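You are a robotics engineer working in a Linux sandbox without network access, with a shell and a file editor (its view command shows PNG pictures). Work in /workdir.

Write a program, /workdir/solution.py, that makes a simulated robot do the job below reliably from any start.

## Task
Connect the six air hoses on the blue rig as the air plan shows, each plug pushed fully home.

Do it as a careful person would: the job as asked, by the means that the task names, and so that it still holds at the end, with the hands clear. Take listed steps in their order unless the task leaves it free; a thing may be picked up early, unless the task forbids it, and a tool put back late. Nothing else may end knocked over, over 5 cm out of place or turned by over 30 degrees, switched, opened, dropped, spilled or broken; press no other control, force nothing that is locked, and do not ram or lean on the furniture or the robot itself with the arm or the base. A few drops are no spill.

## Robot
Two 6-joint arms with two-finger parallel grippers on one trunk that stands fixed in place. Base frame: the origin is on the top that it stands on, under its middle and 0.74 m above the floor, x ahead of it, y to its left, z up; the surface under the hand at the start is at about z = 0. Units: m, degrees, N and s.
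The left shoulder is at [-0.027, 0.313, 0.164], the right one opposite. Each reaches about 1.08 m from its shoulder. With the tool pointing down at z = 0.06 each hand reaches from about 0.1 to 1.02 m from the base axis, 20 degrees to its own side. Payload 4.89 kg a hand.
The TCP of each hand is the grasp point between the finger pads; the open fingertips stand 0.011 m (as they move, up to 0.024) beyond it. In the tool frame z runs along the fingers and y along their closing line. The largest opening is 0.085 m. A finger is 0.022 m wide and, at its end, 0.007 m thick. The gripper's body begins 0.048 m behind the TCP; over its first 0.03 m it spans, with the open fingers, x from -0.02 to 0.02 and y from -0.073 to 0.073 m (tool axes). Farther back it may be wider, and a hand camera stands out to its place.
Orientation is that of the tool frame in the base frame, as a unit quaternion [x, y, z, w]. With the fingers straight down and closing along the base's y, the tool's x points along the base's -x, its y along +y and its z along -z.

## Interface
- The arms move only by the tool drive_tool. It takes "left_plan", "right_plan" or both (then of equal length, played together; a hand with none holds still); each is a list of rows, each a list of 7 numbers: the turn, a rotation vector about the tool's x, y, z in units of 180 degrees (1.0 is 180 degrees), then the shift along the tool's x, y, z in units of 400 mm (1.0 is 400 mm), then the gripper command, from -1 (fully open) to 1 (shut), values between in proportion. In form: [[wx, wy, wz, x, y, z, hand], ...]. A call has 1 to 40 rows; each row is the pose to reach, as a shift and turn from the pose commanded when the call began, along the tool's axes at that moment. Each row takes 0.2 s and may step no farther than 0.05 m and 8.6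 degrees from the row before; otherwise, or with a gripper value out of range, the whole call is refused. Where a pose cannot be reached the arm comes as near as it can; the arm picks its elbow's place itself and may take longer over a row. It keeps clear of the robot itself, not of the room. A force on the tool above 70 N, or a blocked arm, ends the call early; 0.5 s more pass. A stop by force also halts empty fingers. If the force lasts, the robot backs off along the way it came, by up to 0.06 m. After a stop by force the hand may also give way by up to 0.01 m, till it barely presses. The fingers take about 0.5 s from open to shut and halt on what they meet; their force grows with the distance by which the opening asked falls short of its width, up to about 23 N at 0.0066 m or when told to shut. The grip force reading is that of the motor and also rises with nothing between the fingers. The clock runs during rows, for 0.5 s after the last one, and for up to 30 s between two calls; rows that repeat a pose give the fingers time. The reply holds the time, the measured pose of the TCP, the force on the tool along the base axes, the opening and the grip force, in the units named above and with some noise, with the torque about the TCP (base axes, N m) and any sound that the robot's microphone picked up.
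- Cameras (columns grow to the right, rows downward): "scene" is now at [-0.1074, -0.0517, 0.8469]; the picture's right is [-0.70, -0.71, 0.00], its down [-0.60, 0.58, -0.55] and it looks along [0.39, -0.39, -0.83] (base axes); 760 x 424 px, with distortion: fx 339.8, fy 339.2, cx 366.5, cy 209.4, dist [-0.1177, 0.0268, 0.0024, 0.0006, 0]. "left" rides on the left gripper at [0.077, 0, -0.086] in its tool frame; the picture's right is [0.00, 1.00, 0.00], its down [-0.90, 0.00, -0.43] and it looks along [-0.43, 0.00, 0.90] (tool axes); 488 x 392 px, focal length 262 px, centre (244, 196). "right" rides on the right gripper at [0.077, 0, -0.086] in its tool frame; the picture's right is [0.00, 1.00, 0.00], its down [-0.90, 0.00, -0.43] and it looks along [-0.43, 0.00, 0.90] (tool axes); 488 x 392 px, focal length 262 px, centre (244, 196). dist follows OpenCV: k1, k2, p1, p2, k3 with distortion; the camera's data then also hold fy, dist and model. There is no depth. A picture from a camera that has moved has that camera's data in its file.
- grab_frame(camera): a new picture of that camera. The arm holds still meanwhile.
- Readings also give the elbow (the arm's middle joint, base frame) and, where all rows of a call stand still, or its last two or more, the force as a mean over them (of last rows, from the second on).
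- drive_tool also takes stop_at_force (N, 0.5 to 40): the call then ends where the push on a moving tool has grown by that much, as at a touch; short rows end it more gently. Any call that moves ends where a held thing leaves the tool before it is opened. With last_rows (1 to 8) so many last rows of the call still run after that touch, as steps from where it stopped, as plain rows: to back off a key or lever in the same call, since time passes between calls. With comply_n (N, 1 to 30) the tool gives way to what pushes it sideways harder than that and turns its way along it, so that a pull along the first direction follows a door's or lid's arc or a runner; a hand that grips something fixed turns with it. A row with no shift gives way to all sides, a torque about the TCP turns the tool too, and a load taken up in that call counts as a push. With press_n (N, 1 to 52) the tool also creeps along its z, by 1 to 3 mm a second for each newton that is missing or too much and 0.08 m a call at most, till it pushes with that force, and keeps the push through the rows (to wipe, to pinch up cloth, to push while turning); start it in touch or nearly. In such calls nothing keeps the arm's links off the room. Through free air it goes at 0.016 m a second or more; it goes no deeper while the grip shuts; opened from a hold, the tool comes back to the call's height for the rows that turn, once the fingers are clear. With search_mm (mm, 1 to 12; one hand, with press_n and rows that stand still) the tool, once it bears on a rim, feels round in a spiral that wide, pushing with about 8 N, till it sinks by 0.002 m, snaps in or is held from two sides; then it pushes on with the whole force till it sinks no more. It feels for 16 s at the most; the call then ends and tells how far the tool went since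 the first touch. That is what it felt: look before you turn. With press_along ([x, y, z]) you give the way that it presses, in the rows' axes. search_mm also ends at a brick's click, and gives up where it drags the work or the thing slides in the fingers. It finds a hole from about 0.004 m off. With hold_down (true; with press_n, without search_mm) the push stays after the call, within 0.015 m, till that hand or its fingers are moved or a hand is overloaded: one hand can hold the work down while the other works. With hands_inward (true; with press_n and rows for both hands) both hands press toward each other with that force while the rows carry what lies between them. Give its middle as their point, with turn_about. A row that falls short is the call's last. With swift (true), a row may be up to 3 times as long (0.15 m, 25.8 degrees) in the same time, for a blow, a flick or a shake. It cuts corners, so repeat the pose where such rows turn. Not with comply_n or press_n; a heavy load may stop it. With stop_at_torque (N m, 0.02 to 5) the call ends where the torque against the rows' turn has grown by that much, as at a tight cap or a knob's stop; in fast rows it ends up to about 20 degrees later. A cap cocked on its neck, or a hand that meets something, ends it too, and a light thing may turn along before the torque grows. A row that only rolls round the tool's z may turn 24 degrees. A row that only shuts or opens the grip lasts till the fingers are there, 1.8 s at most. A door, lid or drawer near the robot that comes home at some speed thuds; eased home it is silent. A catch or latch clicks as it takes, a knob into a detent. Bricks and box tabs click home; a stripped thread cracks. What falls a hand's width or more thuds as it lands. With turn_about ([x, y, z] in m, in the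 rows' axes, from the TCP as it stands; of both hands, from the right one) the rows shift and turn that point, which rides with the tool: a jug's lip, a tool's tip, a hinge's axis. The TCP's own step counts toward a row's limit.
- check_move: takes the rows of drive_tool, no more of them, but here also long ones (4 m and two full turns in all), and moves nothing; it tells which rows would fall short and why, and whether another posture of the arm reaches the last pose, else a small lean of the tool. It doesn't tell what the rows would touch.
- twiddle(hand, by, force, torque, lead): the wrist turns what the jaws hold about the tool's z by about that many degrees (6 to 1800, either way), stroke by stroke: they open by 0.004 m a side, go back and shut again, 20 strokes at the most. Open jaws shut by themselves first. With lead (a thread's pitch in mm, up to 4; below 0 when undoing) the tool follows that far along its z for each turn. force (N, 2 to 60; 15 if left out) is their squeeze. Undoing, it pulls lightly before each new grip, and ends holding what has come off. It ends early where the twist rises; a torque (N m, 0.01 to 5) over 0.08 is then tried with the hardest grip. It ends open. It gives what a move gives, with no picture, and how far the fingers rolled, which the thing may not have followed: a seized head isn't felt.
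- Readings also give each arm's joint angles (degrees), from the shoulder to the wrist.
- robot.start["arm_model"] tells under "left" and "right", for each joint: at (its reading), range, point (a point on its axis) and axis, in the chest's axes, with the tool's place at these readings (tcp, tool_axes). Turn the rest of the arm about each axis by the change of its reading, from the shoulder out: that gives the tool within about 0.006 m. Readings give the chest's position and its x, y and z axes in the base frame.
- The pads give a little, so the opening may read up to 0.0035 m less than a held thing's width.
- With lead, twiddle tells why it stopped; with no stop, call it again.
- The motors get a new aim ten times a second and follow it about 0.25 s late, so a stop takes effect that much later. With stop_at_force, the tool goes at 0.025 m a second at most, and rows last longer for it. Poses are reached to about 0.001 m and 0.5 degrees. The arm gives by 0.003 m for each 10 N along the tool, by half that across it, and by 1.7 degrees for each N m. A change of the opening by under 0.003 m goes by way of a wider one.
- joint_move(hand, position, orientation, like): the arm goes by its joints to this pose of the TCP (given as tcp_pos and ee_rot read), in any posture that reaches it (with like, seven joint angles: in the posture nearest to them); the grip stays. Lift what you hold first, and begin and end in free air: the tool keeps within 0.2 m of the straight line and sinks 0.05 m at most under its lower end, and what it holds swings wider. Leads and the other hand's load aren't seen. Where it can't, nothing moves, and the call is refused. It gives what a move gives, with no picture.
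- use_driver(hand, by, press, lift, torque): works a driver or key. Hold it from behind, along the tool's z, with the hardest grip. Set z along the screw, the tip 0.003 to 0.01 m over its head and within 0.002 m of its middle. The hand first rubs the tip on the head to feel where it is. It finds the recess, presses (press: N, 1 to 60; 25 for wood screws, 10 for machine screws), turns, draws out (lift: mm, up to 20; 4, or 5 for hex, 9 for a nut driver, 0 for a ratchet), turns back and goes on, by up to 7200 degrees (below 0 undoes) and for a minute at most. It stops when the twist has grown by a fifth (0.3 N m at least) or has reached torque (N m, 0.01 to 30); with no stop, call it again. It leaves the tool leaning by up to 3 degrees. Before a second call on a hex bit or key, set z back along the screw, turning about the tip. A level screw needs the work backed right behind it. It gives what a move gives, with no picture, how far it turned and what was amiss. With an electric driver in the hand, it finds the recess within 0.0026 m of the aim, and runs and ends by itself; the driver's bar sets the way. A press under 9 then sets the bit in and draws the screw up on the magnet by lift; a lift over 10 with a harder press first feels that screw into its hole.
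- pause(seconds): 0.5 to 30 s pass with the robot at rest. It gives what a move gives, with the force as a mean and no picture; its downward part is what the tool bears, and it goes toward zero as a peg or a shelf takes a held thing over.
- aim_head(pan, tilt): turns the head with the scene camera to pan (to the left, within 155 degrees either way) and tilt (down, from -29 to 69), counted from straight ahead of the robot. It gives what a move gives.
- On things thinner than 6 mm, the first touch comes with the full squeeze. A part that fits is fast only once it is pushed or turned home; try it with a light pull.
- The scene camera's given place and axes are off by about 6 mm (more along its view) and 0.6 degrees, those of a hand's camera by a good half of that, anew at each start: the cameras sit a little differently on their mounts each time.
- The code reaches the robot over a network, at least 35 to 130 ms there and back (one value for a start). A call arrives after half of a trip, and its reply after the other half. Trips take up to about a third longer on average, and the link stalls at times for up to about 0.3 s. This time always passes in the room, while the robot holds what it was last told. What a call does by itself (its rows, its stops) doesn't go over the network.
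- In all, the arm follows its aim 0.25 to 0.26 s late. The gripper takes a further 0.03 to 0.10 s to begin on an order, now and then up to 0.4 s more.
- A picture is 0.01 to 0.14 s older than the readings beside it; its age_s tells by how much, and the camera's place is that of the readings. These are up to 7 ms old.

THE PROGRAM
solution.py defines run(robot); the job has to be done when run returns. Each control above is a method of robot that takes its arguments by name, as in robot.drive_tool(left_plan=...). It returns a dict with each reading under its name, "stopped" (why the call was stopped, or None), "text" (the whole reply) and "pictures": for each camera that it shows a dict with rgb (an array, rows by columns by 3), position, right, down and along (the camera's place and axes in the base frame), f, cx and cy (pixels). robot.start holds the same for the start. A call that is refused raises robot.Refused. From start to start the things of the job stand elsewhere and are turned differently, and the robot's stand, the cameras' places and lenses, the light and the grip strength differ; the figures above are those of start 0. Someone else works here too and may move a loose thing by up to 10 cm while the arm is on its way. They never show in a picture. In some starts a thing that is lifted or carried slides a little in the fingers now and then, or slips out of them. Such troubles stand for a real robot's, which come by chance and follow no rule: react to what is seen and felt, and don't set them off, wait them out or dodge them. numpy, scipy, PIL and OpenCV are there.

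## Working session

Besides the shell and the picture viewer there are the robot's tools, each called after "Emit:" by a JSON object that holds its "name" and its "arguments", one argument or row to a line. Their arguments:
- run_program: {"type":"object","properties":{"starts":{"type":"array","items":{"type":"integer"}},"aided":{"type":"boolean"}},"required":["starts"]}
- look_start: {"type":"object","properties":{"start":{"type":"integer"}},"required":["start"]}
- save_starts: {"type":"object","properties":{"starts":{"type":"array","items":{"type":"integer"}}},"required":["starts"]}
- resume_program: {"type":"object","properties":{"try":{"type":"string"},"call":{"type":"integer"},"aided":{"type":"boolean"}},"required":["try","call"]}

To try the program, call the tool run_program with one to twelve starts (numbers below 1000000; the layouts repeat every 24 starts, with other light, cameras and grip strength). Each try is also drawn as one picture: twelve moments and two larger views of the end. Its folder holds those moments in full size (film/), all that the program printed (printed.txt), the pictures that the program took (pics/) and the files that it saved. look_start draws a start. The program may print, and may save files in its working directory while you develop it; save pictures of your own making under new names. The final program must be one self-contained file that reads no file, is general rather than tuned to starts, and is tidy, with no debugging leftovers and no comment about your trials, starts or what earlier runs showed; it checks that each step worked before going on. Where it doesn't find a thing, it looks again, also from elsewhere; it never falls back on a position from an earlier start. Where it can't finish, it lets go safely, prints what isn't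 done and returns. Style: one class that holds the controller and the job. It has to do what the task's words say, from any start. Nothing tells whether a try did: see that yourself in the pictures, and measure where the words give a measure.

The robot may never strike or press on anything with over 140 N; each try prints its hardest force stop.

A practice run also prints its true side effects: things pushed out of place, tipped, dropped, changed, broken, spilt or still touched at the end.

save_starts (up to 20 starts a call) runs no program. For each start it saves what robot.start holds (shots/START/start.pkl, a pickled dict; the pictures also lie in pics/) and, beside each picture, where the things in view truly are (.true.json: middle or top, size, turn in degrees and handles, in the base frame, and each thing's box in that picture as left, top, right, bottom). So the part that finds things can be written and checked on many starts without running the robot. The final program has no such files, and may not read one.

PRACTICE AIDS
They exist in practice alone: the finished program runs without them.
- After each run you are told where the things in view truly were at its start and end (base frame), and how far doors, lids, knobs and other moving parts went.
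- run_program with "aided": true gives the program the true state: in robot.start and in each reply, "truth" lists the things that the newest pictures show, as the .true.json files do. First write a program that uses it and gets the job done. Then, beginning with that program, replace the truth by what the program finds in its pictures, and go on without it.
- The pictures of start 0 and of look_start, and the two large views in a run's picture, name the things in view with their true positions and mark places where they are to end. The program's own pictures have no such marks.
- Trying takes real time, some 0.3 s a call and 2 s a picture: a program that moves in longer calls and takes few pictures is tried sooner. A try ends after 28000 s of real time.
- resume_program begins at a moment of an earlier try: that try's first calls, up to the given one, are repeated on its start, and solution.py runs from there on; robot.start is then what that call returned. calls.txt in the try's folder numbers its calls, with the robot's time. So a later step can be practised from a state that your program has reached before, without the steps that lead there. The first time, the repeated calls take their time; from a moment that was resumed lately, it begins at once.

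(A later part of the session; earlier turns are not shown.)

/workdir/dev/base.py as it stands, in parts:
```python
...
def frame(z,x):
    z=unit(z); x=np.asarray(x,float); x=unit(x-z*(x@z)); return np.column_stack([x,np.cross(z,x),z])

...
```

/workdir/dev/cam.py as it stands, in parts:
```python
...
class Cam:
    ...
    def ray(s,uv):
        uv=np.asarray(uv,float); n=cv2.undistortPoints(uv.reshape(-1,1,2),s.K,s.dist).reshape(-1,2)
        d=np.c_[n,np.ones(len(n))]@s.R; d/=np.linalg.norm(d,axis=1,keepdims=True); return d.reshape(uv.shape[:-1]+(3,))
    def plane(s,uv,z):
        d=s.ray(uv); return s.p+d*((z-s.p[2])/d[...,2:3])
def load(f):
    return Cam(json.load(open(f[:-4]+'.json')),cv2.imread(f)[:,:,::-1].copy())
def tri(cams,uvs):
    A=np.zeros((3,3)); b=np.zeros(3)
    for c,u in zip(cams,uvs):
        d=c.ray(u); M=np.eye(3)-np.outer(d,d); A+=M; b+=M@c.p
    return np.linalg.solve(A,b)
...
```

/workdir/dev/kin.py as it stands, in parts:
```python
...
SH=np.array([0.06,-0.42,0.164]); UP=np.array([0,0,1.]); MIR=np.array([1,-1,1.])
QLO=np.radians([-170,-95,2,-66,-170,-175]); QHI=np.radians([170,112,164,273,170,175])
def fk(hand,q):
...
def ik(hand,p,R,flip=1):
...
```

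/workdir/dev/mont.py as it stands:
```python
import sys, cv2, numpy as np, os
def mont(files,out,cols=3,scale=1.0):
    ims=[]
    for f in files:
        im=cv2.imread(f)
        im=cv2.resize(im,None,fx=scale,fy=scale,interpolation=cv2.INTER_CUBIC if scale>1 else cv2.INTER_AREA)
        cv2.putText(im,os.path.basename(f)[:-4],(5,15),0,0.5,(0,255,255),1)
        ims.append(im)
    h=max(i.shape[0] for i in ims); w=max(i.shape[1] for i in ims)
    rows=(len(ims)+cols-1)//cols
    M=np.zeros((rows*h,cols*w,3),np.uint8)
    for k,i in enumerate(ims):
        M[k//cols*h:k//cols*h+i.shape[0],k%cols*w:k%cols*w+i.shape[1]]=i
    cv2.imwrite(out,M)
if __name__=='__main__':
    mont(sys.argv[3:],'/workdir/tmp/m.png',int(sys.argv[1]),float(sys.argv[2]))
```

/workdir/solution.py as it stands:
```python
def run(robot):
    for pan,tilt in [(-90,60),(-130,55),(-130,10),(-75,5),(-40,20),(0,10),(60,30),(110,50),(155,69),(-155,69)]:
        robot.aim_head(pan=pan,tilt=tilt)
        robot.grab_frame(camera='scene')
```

View /workdir/tmp/m0.png

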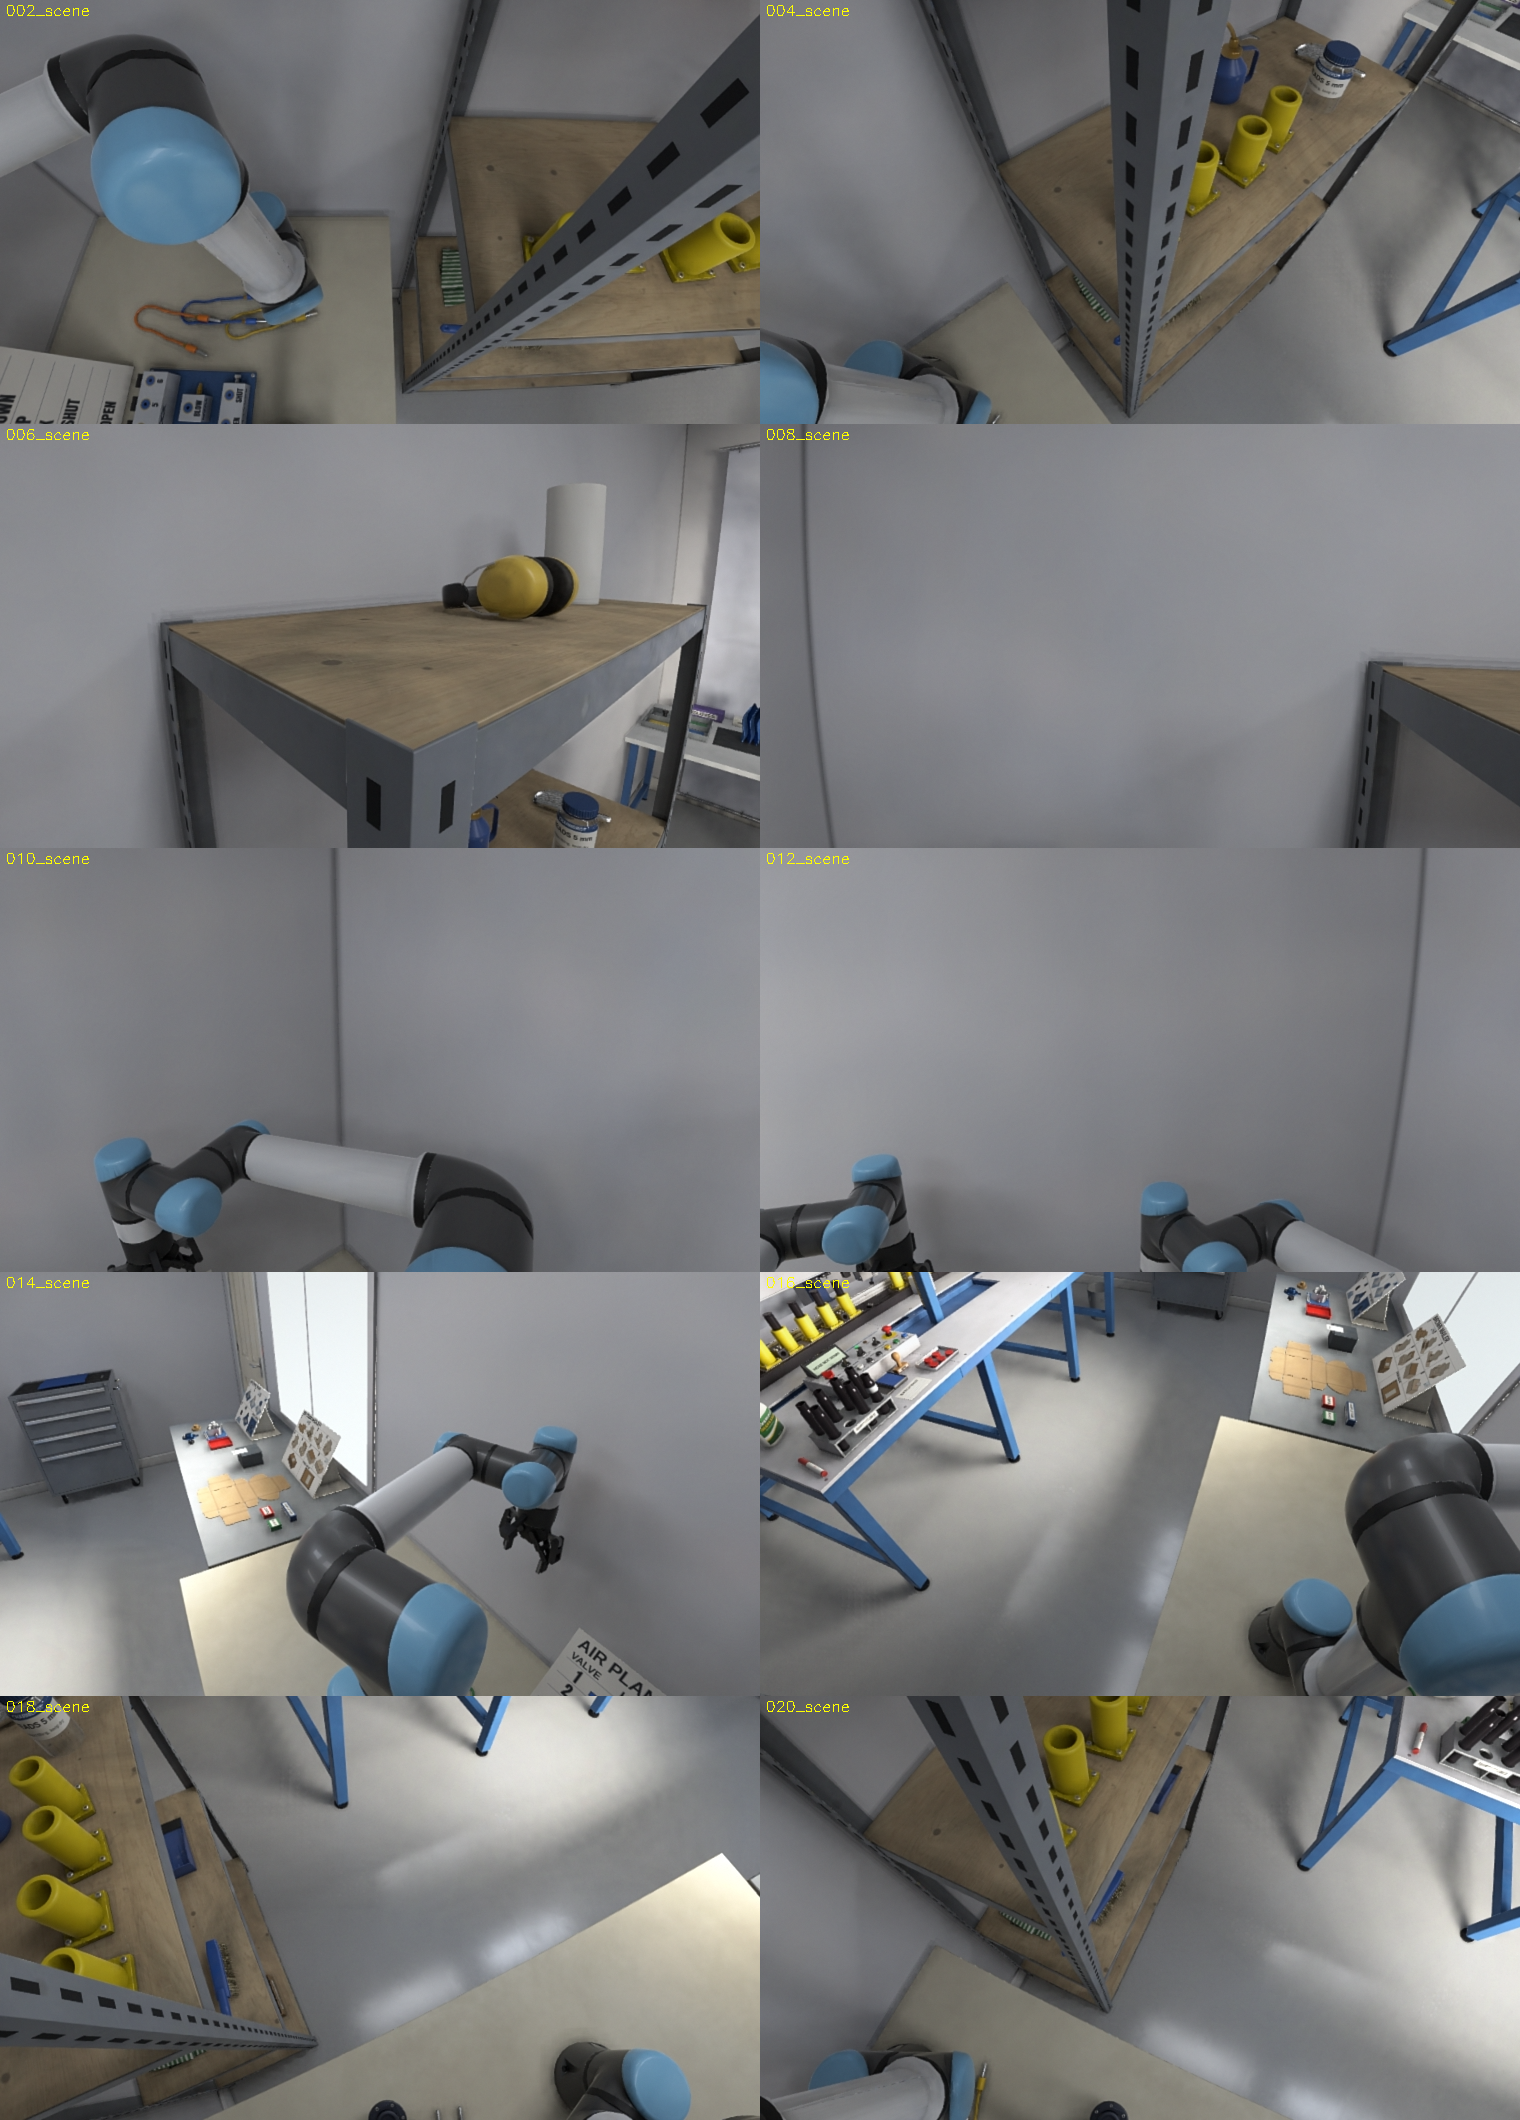

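View /workdir/tmp/m.png

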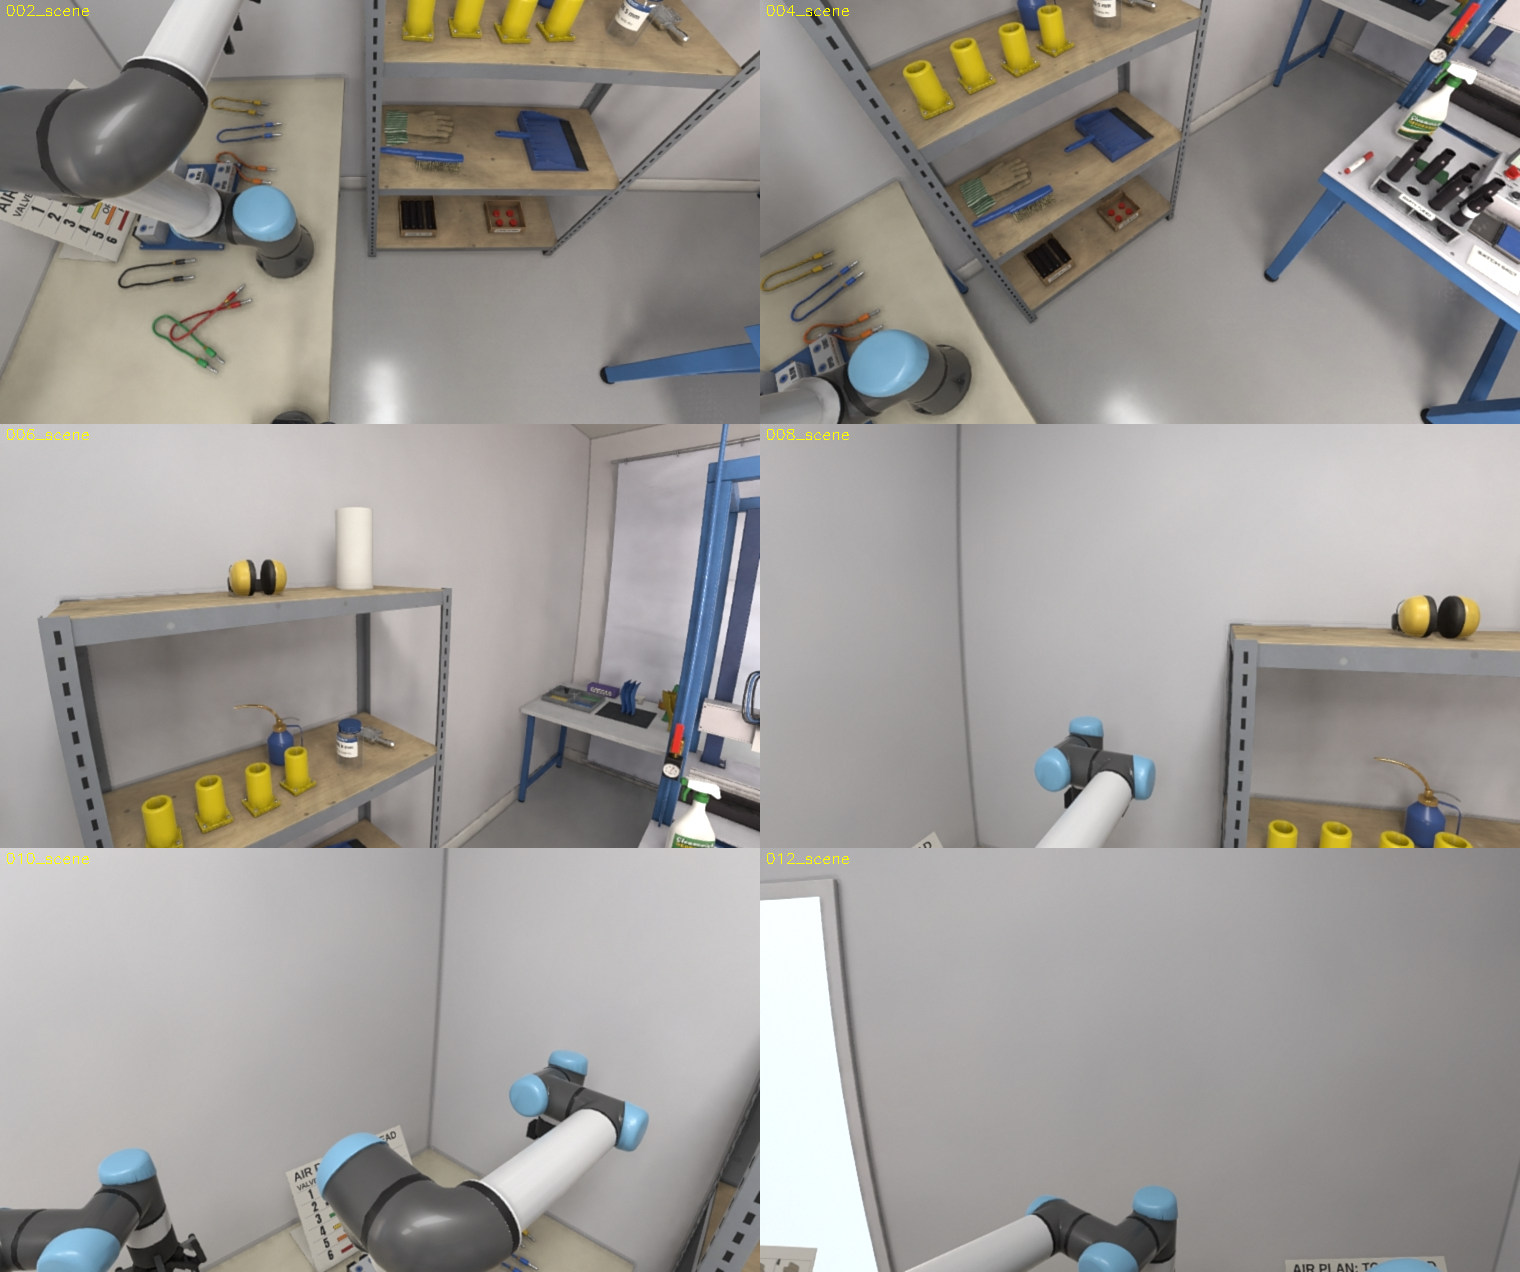

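```bash
cd /workdir; cat > dev/t4.py <<'EOF'
import sys; sys.path.insert(0,'dev')
from cam import *
np.set_printoptions(precision=3,suppress=True,linewidth=160)
c=load('runs/007_start7/pics/002_scene.png')
print('7 table corner',c.plane([343,79],0),'post foot',c.plane([372,256],-0.74),'far post',c.plane([548,254],-0.74),'plate corners',c.plane([[223,248],[134,246]],0.008))
c2=load('runs/007_start7/pics/010_scene.png'); print('7 room corner',c2.plane([430,1148-848],0))
c=load('runs/007_start12/pics/002_scene.png')
print('12 table corner',c.plane([388,217],0),'room corner',c.plane([98,215],0),'post foot',c.plane([405,392],-0.74),'plate',c.plane([255,372],0.008))
c3=load('runs/007_start12/pics/006_scene.png'); d=c3.ray([413,753-424]); print(c3.p,d)
cs=[load('runs/004_start16/pics/%s_right.png'%n) for n in ['002','004','006','009','011','013','016']]
s=1.6
def T(*a): return tri([cs[i] for i,_ in a],[np.array(u)/s for _,u in a])
print('plate near right',T((2,(174,814-627)),(3,(886-781,665-627)),(4,(151,228)),(5,(1260-1024,293)),(6,(274,967-640))))
print('plate near left',T((3,(1542-781,665-627)),(4,(700,227))))
print('gate top nr',T((2,(189,811-627)),(3,(905-781,684-627)),(4,(172,273)),(5,(1294-1024,352))))
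print('gate top nl',T((2,(401,811-627)),(3,(1182-781,684-627)),(4,(398,273)),(5,(1520-1024,352))))
print('gate top fr',T((2,(189,907-627)),(3,(933-781,815-627)),(4,(193,361)),(5,(1310-1024,432))))
print('lift top nr',T((2,(478,811-627)),(3,(1281-781,684-627)),(4,(481,273))))
print('lift top nl',T((2,(690,811-627)),(4,(708,273))))
print('blow top nr',T((0,(305,75)),(2,(234,976-627)),(3,(1002-781,897-627)),(4,(249,426)),(5,(1360-1024,497))))
print('blow top fl',T((0,(389,157)),(2,(346,1078-627)),(3,(1125-781,990-627)),(4,(351,492)),(5,(1455-1024,557))))
print('knock top nr',T((0,(531,75)),(2,(535,976-627)),(3,(1323-781,897-627))))
print('valve top', cs[0].plane(np.array([[251,215],[653,214],[261,290],[634,289]])/s,0.07))
print('valve solenoids', cs[0].plane(np.array([[275,305],[612,305]])/s,0.055))
print('card foot', cs[0].plane(np.array([[175,315],[658,314]])/s,0.0))
EOF
python3 dev/t4.py; python3 dev/mont.py 3 1.4 runs/005_start16/pics/0{04,17,21,24}_left.png runs/005_start16/pics/007_right.png runs/006_start16/pics/031_right.png
```

```text
7 table corner [-0.075 -1.103  0.   ] post foot [-0.187 -0.723 -0.74 ] far post [-1.068 -0.727 -0.74 ] plate corners [[ 0.218 -0.434  0.008]
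 [ 0.475 -0.437  0.008]]
7 room corner [ 0.738 -1.121 -0.   ]
12 table corner [-0.216 -0.534  0.   ] room corner [ 0.58  -0.541 -0.   ] post foot [-0.31 -0.16 -0.74] plate [ 0.076 -0.154  0.008]
[-0.224 -0.075  0.921] [-0.656 -0.594 -0.465]
plate near right [ 0.174 -0.15   0.004]
plate near left [0.174 0.13  0.005]
gate top nr [ 0.185 -0.124  0.044]
gate top nl [ 0.185 -0.025  0.044]
gate top fr [ 0.23  -0.123  0.044]
lift top nr [0.185 0.011 0.044]
lift top nl [0.185 0.111 0.044]
blow top nr [ 0.262 -0.098  0.054]
blow top fl [ 0.307 -0.049  0.054]
knock top nr [0.261 0.034 0.054]
valve top [[ 0.34  -0.137  0.07 ]
 [ 0.339  0.117  0.07 ]
 [ 0.391 -0.138  0.07 ]
 [ 0.39   0.118  0.07 ]]
valve solenoids [[ 0.409 -0.134  0.055]
 [ 0.409  0.114  0.055]]
card foot [[ 0.444 -0.241  0.   ]
 [ 0.443  0.189  0.   ]]
```

View /workdir/tmp/m.png

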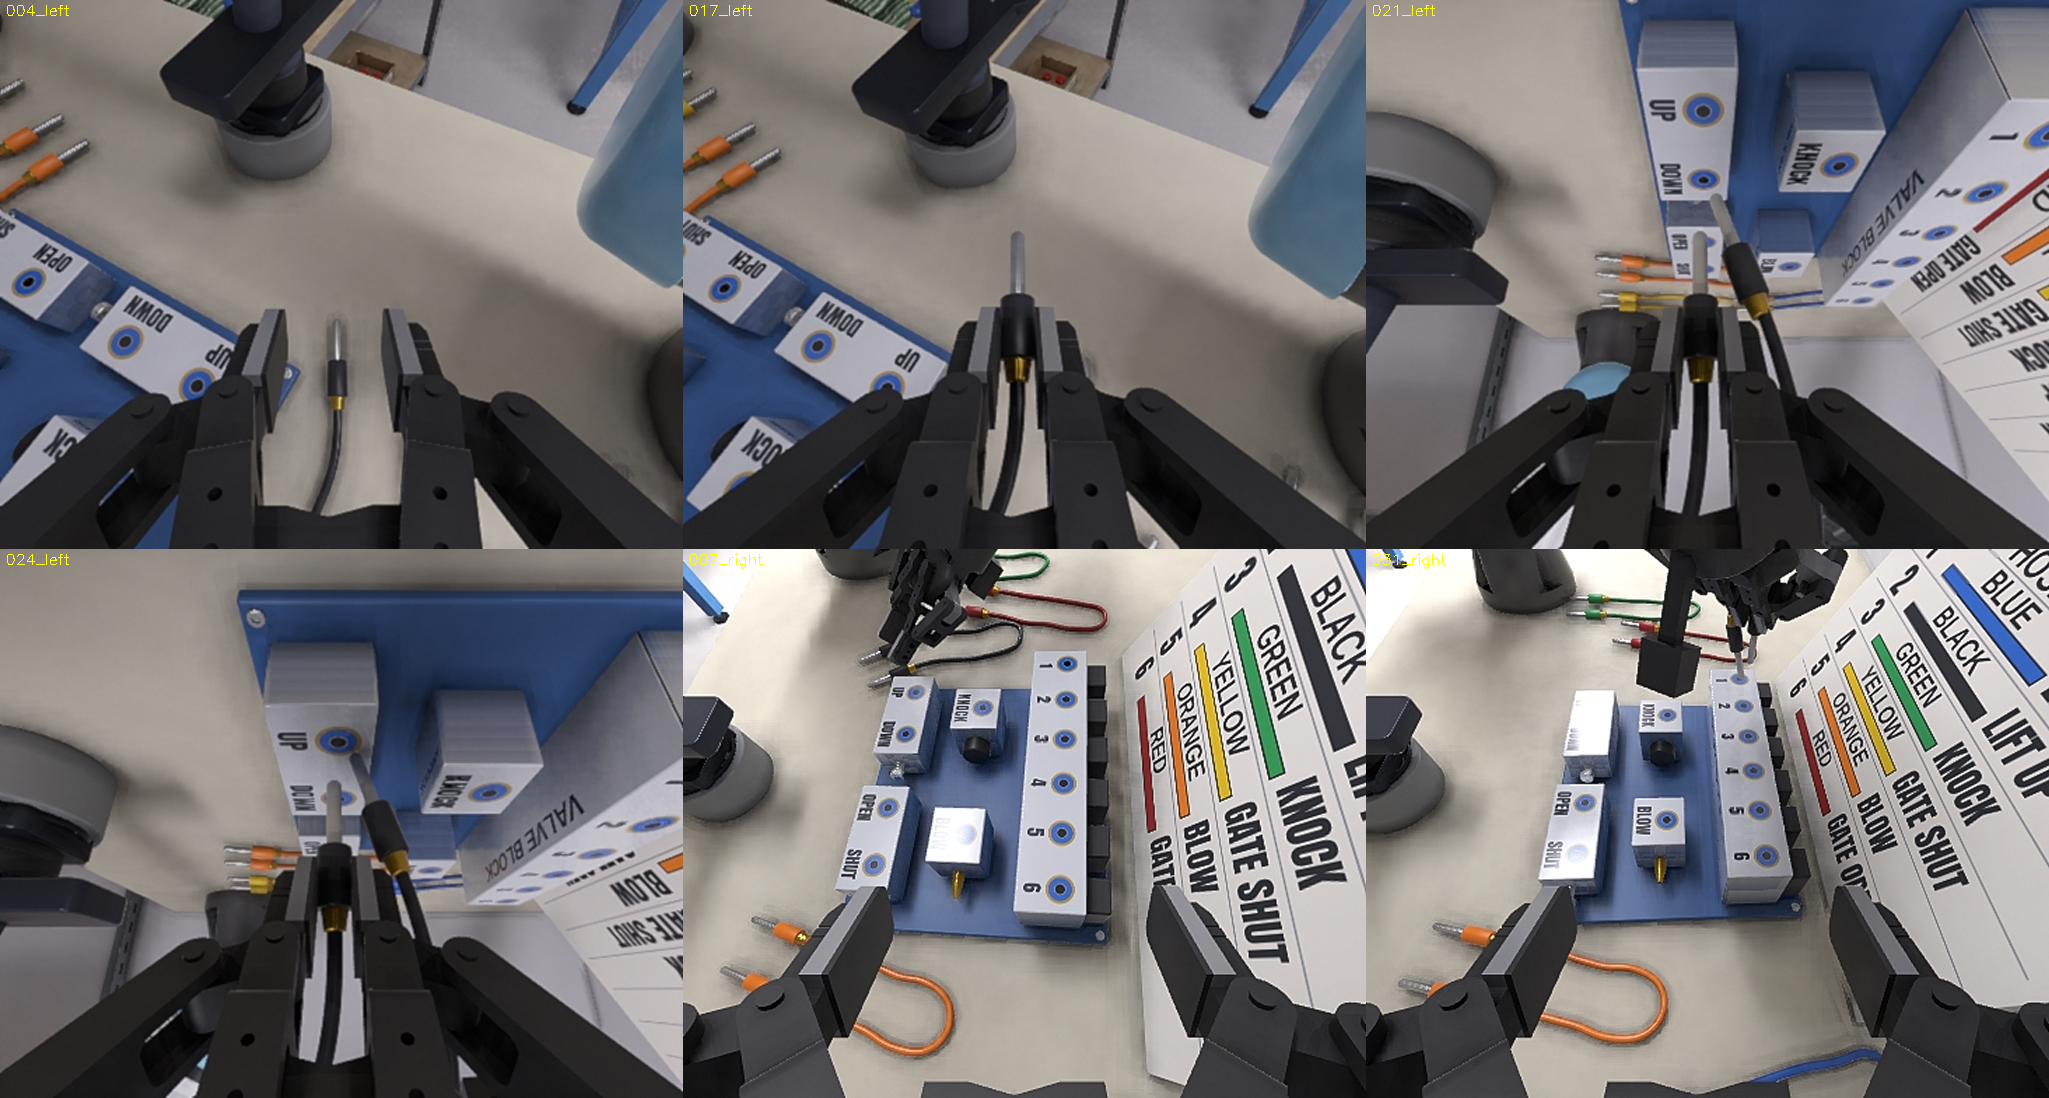

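```bash
cd /workdir; cat >> dev/kin.py <<'EOF'

def links(q):
    q=np.asarray(q,float); a,b,c,d,e5,f=[q[...,i,None] for i in range(6)]
    o=np.zeros_like(a); r=np.concatenate([np.cos(a),np.sin(a),o],-1); n=np.concatenate([-np.sin(a),np.cos(a),o],-1)
    u=r*np.sin(b)+UP*np.cos(b); v=r*np.sin(b+c)+UP*np.cos(b+c); ph=b+c-d
    e=r*np.cos(ph)-UP*np.sin(ph); m=np.cross(n,e); z=n*np.cos(e5)+m*np.sin(e5)
    x=-e*np.cos(f)-np.cross(z,e)*np.sin(f)
    return np.stack([o+UP,n,u,v,e,z,x,np.cross(z,x)],-2)
def chain(a,b,r,n):
    return [list(np.array(a)+(np.array(b)-np.array(a))*t)+[r] for t in np.linspace(0,1,n)]
def model(gap=0.035):
    # coefficients of up,n,u,v,e,z,x,y ; radius
    G={}
    G['base']=chain([-0.13,0,0,0,0,0,0,0],[0.02,0,0,0,0,0,0,0],0.062,4)
    G['shoulder']=chain([0,0.05,0,0,0,0,0,0],[0,0.155,0,0,0,0,0,0],0.062,3)
    G['upper']=chain([0,0.138,0.05,0,0,0,0,0],[0,0.138,0.375,0,0,0,0,0],0.052,7)
    G['elbow']=chain([0,0.02,0.425,0,0,0,0,0],[0,0.155,0.425,0,0,0,0,0],0.062,4)
    G['fore']=chain([0,0.007,0.425,0.06,0,0,0,0],[0,0.007,0.425,0.35,0,0,0,0],0.042,8)
    G['w1']=chain([0,-0.013,0.425,0.392,0,0,0,0],[0,0.095,0.425,0.392,0,0,0,0],0.043,4)
    G['w2']=chain([0,0.134,0.425,0.392,-0.015,0,0,0],[0,0.134,0.425,0.392,0.06,0,0,0],0.043,3)
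    W=[0,0.134,0.425,0.392,0.1]
    G['w3']=chain(W+[-0.02,0,0],W+[0.15,0,0],0.042,6)
    G['cam']=[W+[0.143,0.083,0,0.022],W+[0.125,0.055,0,0.015]]
    G['fing']=[]
    for s in (-1,1):
        g=gap/2
        G['fing']+=[W+[0.175,0,s*0.048,0.021],W+[0.198,0,s*(0.032+0.45*g),0.017],W+[0.218,0,s*(0.012+g),0.018],W+[0.238,0,s*(0.004+g),0.013],W+[0.255,0,s*(0.003+g),0.012]]
    names=sum([[k]*len(v) for k,v in G.items()],[]); A=np.array(sum(G.values(),[]))
    return np.array(names),A[:,:8],A[:,8]
def spheres(hand,q,gap=0.035):
    names,A,r=model(gap); P=SH+A@links(q)
    return names,(P*MIR if hand=='left' else P),r
EOF
cat dev/kin.py dev/base.py > solution.py; cat >> solution.py <<'EOF'
def run(robot):
    rng=np.random.default_rng(1); out=[]; t=time.time()
    for h in ['left','right']:
      q0=np.radians(np.delete(robot.start['arm_model'][h]['at'],2)); p0,R0=fk(h,q0)
      n=0
      while n<220:
        sg=1 if h=='left' else -1
        if n%2: p=np.array([rng.uniform(-0.05,0.4),sg*rng.uniform(0.1,0.7),rng.uniform(0.03,0.2)])
        else: p=np.array([rng.uniform(-0.08,0.2),rng.uniform(-0.2,0.2),rng.uniform(0.03,0.4)])
        a=rng.uniform(0,2*np.pi); tl=rng.uniform(0,1.1); z=np.array([np.sin(tl)*np.cos(a),np.sin(tl)*np.sin(a),-np.cos(tl)])
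        R=frame(z,rng.normal(size=3)); q=ik(h,p,R)
        if not (np.all(q>QLO+0.05) and np.all(q<QHI-0.02) and 0.3<q[4]<2.8): continue
        Q=q0+(q-q0)*np.linspace(0,1,41)[1:,None]; P,RR=fk(h,Q)
        w=Rot.from_matrix(R0.T@RR).as_rotvec(); d=(P-p0)@R0
        rows=np.c_[w/np.pi,d/0.4,np.full(40,0.2)]
        try: r=robot.check_move(**{h+'_plan':rows.tolist()})
        except robot.Refused as e: print('refused',e); n+=1; continue
        out.append((h,Q,r['text'])); n+=1
    print(time.time()-t)
    pickle.dump((out,robot.start['arm_model']),open('checks.pkl','wb'))
EOF
```

```text
(no output)
```

Emit:
{"name": "run_program", "arguments": {
  "starts": [10]
}}

```text
start 10: the program ran to its end; ended at 39 s after 440 calls; force stops 0; side effects: none; picture: runs/008_start10/film.png
truly, at the start (base frame, m): blue air hose middle [0.22, -0.255, 0.004]; blue hose plug middle [0.117, -0.219, 0.007], turned -97.0 degrees; blue hose plug middle [0.111, -0.265, 0.007], turned -97.0 degrees; black air hose middle [0.271, 0.171, 0.004]; black hose plug middle [0.174, 0.22, 0.007], turned -105.0 degrees; black hose plug middle [0.162, 0.176, 0.007], turned -105.0 degrees; green air hose middle [0.426, 0.37, 0.004]; green hose plug middle [0.341, 0.438, 0.007], turned -117.0 degrees; green hose plug middle [0.32, 0.397, 0.007], turned -117.0 degrees; yellow air hose middle [0.322, -0.432, 0.004]; yellow hose plug middle [0.215, -0.411, 0.007], turned -89.0 degrees; orange air hose middle [0.191, -0.15, 0.007]; orange hose plug middle [0.109, -0.075, 0.007], turned -112.0 degrees; orange hose plug middle [0.092, -0.118, 0.007], turned -111.0 degrees; red air hose middle [0.254, 0.287, 0.004]; red hose plug middle [0.146, 0.266, 0.007], turned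 -91.0 degrees
truly, at the end (base frame, m): blue air hose middle [0.22, -0.255, 0.004]; blue hose plug middle [0.117, -0.219, 0.007], turned -97.0 degrees; blue hose plug middle [0.111, -0.265, 0.007], turned -97.0 degrees; black air hose middle [0.271, 0.171, 0.004]; black hose plug middle [0.174, 0.22, 0.007], turned -105.0 degrees; black hose plug middle [0.162, 0.176, 0.007], turned -105.0 degrees; green air hose middle [0.426, 0.37, 0.004]; green hose plug middle [0.341, 0.438, 0.007], turned -117.0 degrees; green hose plug middle [0.32, 0.397, 0.007], turned -117.0 degrees; yellow air hose middle [0.322, -0.432, 0.004]; yellow hose plug middle [0.215, -0.411, 0.007], turned -89.0 degrees; orange air hose middle [0.191, -0.15, 0.007]; orange hose plug middle [0.109, -0.075, 0.007], turned -112.0 degrees; orange hose plug middle [0.092, -0.118, 0.007], turned -111.0 degrees; red air hose middle [0.254, 0.287, 0.004]; red hose plug middle [0.146, 0.266, 0.007], turned -91.0 degrees
118.61833357810974
```

```bash
cd /workdir; ls runs/008_start10; cat > dev/t5.py <<'EOF'
import sys,pickle,re; sys.path.insert(0,'dev')
from kin import *
from collections import Counter
np.set_printoptions(precision=1,suppress=True,linewidth=200)
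out,am=pickle.load(open('runs/008_start10/checks.pkl','rb'))
print(Counter(re.sub(r'[-0-9.,]+','#',t)[:230] for _,_,t in out).most_common(14))
def selfd(h,q):
    nm,P,r=spheres(h,q,0.034); D=np.linalg.norm(P[:,None]-P[None],axis=-1)-r[:,None]-r[None]
    res={}
    for a in ['base','shoulder','upper','elbow','fore']:
        for b in ['fore','w1','w2','w3','cam','fing']:
            if (a,b) in [('upper','fore'),('elbow','fore'),('fore','fore'),('fore','w1'),('fore','w2')]: continue
            res[a+'-'+b]=D[np.ix_(nm==a,nm==b)].min()
    return res
for h,Q,t in out:
    m=re.search(r'\(row (\d+): ([^;]*)',t)
    if m and 'body' in m[2]:
        k=int(m[1])-1; rs=selfd(h,Q[k]); key=min(rs,key=rs.get); p,R=fk(h,Q[k])
        if k>0: print(h,k,key,'%.3f %.3f'%(selfd(h,Q[k-1])[key],rs[key]),(p*1000).round(),np.degrees(Q[k]))
EOF
python3 dev/t5.py | cut -c1-2500 | head -70
```

```text
calls.txt
checks.pkl
film
film.png
pics
printed.txt
solution.py
[('every row is in reach', 237), ("left hand would fall short: row # # # (row #: the arm would meet the robot's body; short by # m and # degrees; no clear posture reaches the last pose from here)", 6), ("left hand would fall short: row # # # # # (row #: the arm would meet the robot's body; short by # m and # degrees; no clear posture reaches the last pose from here; it does with the tool turned by [# # #] degrees about the base ax", 6), ("left hand would fall short: row # # # (row #: the arm would meet the robot's body; short by # m and # degrees; no clear posture reaches the last pose from here; it does with the tool turned by [# # #] degrees about the base axes)", 6), ("left hand would fall short: row # # (row #: the arm would meet the robot's body; short by # m and # degrees; no clear posture reaches the last pose from here;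 it does with the tool turned by [# # #] degrees about the base axes)", 6), ("right hand would fall short: row # (row #: the arm would meet the robot's body; short by # m and # degrees; no clear posture reaches the last pose from here; it does with the tool turned by [# # #] degrees about the base axes)", 6), ('left hand would fall short: row # # # # # # # # (row #: joint # at its end (# is at the shoulder); short by # m and # degrees; another posture of the arm reaches the last pose)', 5), ("right hand would fall short: row # # # # # (row #: the arm would meet the robot's body; short by # m and # degrees; no clear posture reaches the last pose from here; it does with the tool turned by [# # #] degrees about the base a", 5), ("left hand would fall short: row # # # # (row #: the arm would meet the robot's body; short by # m and # degrees; no clear posture reaches the last pose from here; it does with the tool turned by [# # #] degrees about the base axes", 4), ("left hand would fall short: row # (row #: the arm would meet the robot's body; short by # m and # degrees; no clear posture reaches the last pose from here; it does with the tool turned by [# # #] degrees about the base axes)", 4), ('right hand would fall short: row # # # # (row #: joint # at its end (# is at the shoulder); short by # m and # degrees; another posture of the arm reaches the last pose)', 4), ('left hand would fall short: row # # # # # # # # # (row #: joint # at its end (# is at the shoulder); short by # m and # degrees; another posture of the arm reaches the last pose)', 3), ('left hand would fall short: row # # (row #: joint # at its end (# is at the shoulder);
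left 37 fore-w3 0.079 0.078 [  45. -126.  262.] [ 84.6   2.6 133.1 192.  106.2 -29.3]
left 35 base-fing 0.047 0.036 [165. 493.  39.] [-73.2  -0.1 145.7  94.6 103.1 -89.4]
left 36 shoulder-fing 0.035 0.026 [254. 341. 169.] [-32.7 -37.8 138.3  76.9  81.2 102.4]
left 35 fore-w3 0.102 0.102 [ 84.  -0. 118.] [ 76.2  -0.3 127.7 128.7 103.7 151.8]
left 36 shoulder-fing 0.040 0.031 [131. 591. 141.] [-118.3  -19.4  136.5   74.4   87.7 -141. ]
left 25 shoulder-fing 0.018 0.003 [ 57. 308. 194.] [ 55.7 -33.4 135.1  64.9 106.4  73. ]
left 30 shoulder-fing 0.052 0.040 [-84. 337. 162.] [115.3 -21.3 133.7  73.7  99.3 -66.1]
left 36 fore-w3 0.103 0.102 [  12. -103.  246.] [ 83.1  -1.6 111.8 124.7  95.5  30.3]
left 37 shoulder-fing 0.038 0.030 [197. 379. 131.] [ 29.8 -34.9 152.6  98.2 133.3 -66.4]
left 35 shoulder-cam 0.019 0.007 [217. 473.  76.] [-72.  -26.8 149.   90.6  90.3 -17.7]
left 33 shoulder-fing 0.048 0.038 [ 45. 605. 198.] [-141.5  -59.7  141.1   82.8   89.7  -52.6]
left 35 fore-w3 0.104 0.104 [ 47.  71. 174.] [ 81.8  -8.4 123.  102.4 107.3  54.4]
left 37 shoulder-fing 0.035 0.025 [269. 431. 190.] [-58.6 -39.7 135.8  73.4  80.7  86.2]
left 37 fore-w3 0.102 0.102 [ -1. -39. 229.] [  66.6    4.   103.7   81.7   64.4 -103.2]
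left 38 fore-cam 0.069 0.068 [156.   3. 116.] [ 82.5  19.9 110.4  94.2 136.2   9.9]
left 28 shoulder-fing 0.040 0.027 [-149.  378.  194.] [112.3 -40.5 135.6  73.2  79.7  55.4]
left 37 fore-w3 0.105 0.105 [-32. -81. 370.] [ 88.7 -10.2 104.2 116.   97.4 -90.1]
left 35 fore-cam 0.085 0.084 [  87. -124.  177.] [ 83.5  14.9 100.8 111.  114.4 -30.3]
left 35 shoulder-fing 0.031 0.021 [138. 180. 145.] [ 14.4 -55.1 149.7  92.9  70.8 -98.1]
left 34 fore-w3 0.105 0.105 [ 14.  61. 133.] [ 68.1   1.8 118.8  90.1  80.  -91.5]
left 30 shoulder-fing 0.009 -0.003 [149. 308. 214.] [-10.8 -31.  131.6  55.6  91.7   5.6]
left 38 fore-w3 0.102 0.102 [-30. -91. 381.] [ 77.6 -10.2 101.2 107.6  74.8  30.8]
left 37 shoulder-cam 0.021 0.011 [234. 258. 142.] [-16.3 -57.5 149.6  89.1  73.1 -54.5]
left 37 shoulder-fing 0.036 0.027 [119. 222. 114.] [ 16.   -4.8 136.4  74.4  80.4  52.9]
left 38 fore-w3 0.103 0.103 [  2.  22. 231.] [ 67.6   7.9  99.5  63.9  72.9 128.7]
left 37 base-w1 0.042 0.030 [181.  58. 252.] [ 21.4 -50.1 158.8 153.4  48.9  90.5]
left 33 fore-w3 0.077 0.075 [ 193. -135.  131.] [ 77.3  22.9 125.6 187.2 125.8  -3.9]
left 38 upper-w2 0.028 0.017 [184.  66.  88.] [ 27.8 -15.3 161.2 166.4  60.1  41.6]
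left 35 shoulder-fing 0.052 0.046 [256. 396. 143.] [-34.1 -57.4 149.5  95.7  91.1 148.9]
left 31 base-fing 0.042 0.032 [185. 446. 181.] [-19.9 -36.3 139.8  77.4 118.7 -61.5]
left 29 shoulder-fing 0.024 0.012 [145. 505. 190.] [-75.6 -27.3 133.9  65.3 107.6  93.5]
left 37 fore-w3 0.092 0.092 [ -9. -27.  70.] [ 70.9   4.1 134.  140.1  71.3   6.5]
left 38 fore-w3 0.106 0.106 [ 33. -29. 143.] [  73.2   13.   103.5   88.6   84.9 -110.2]
left 38 shoulder-fing 0.043 0.035 [252. 453. 163.] [ -53.3  -55.7  145.5   89.8   90.  -112.1]
left 37 fore-w3 0.102 0.101 [ 60.  52. 122.] [ 68.5 -11.4 135.  123.6  89.9  11. ]
left 34 fore-w3 0.101 0.101 [  72. -122.   78.] [ 80.3  18.3 112.5 132.2 103.   -3.5]
left 37 base-fing 0.030 0.021 [137. 333. 124.] [  22.1  -23.1  142.5   79.2  109.8 -131.3]
left 26 shoulder-fing 0.028 0.013 [-106.  329.  166.] [ 97.1 -24.1 134.7  69.5  85.3 -81. ]
left 35 shoulder-cam 0.014 0.002 [315. 435. 207.] [ -92.5  -56.2  140.9   51.    59.8 -107.6]
left 39 fore-w3 0.104 0.104 [  3. -53. 298.] [ 77.   -9.6 108.5 106.6  83.5 109.4]
left 39 fore-w3 0.082 0.081 [  71. -142.  171.] [ 79.8   9.7 130.5 182.  100.8 -93.3]
left 31 fore-w3 0.103 0.103 [ 78. -16.  84.] [ 79.6  10.8 119.  118.2 107.5  99.7]
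left 32 shoulder-fing 0.039 0.028 [231. 359. 200.] [-30.2 -50.4 137.2  76.   89.  -53.2]
left 36 fore-w3 0.104 0.104 [ 27. -53. 204.] [ 76.7  -2.2 113.8 112.7  88.2 148.4]
left 38 upper-w2 0.034 0.023 [374. 203. 106.] [ 13.1  -5.1 160.5 194.4  88.6 108.2]
left 38 upper-w2 0.065 0.055 [184. 196. 189.] [  66.6  -36.7  155.5  142.6  131.  -123. ]
left 39 fore-w3 0.106 0.106 [-12.  20. 358.] [ 84.2 -17.5 105.1  94.2  95.1 -75.6]
left 33 shoulder-fing 0.017 0.007 [171. 438. 230.] [ -62.9  -60.5  134.5   64.6  100.5 -129.1]
left 39 shoulder-w2 0.034 0.023 [349. 204. 130.] [ 33.2   7.5 161.  216.2 117.3  82.1]
right 32 fore-w3 0.102 0.102 [ 34.  17. 142.] [  78.5   -2.9  125.9  126.7   95.  -100.7]
right 29 fore-w3 0.103 0.103 [ 54. -23. 162.] [ 83.6   2.  115.5 101.  110.2  41.3]
right 35 fore-w3 0.092 0.091 [ 65.  57. 245.] [ 83.2  -9.3 133.5 162.  109.9 -27.8]
right 32 fore-cam 0.063 0.062 [  78. -139.  207.] [ 82.4 -10.7 121.5  84.  118.2 -47.6]
right 39 shoulder-fing 0.045 0.032 [ 210. -472.  116.] [-50.8 -36.3 146.4  91.3 102.1 -72. ]
right 31 shoulder-fing 0.040 0.026 [ 278. -361.  149.] [-42.1 -42.  143.1  83.1  76.7  76.9]
right 37 fore-w3 0.086 0.085 [42. 34. 68.] [ 52.3   6.2 141.4 145.2  49.2 -36.9]
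right 35 shoulder-cam 0.018 0.003 [ 181. -301.  136.] [ 18.6 -57.1 152.   99.6 104.3  14.1]
right 31 fore-w3 0.094 0.093 [ 91.  22. 371.] [ 87.2  -8.5 102.4  98.3 126.3 123.6]
right 39 upper-w2 0.041 0.026 [ 121. -602.   77.] [-57.3 -14.6 160.1 135.6 138.2  42.3]
right 31 fore-w3 0.053 0.049 [ 94.  92. -18.] [ 55.2  41.5 144.3 220.6  57.5 -55.6]
right 33 fore-w3 0.101 0.101 [  5.  -6. 305.] [ 64.9 -23.6 119.7 104.7  68.  -14.9]
right 37 fore-w3 0.082 0.081 [  85. -126.  363.] [ 86.2 -12.2 101.5  60.6 125.2  88.2]
right 30 fore-w3 0.091 0.090 [155. -45. 141.] [ 80.2   4.8 124.4 113.  132.6  58.2]
right 37 shoulder-cam 0.018 0.003 [  42. -320.  129.] [103.1 -31.9 148.5  83.5 125.1  39. ]
right 32 shoulder-fing 0.053 0.040 [  70. -206.  209.] [  34.5  -63.3  141.4   84.5   81.3 -116.4]
right 38 shoulder-fing 0.030 0.021 [ 226. -378.  137.] [-38.  -37.3 142.7  79.5  89.7 -33.6]
right 34 fore-cam 0.093 0.091 [109.  74.  95.] [ 80.2  13.3 119.4 135.2 114.  -38.3]
right 33 fore-w3 0.086 0.085 [ 15. 119. 159.] [ 81.    4.7 130.4 167.5  91.2 106.8]
right 26 fore-cam 0.086 0.083 [ 93. -69. 247.] [ 84.1 -11.5 118.8  97.3 122.9  -0.1]
```

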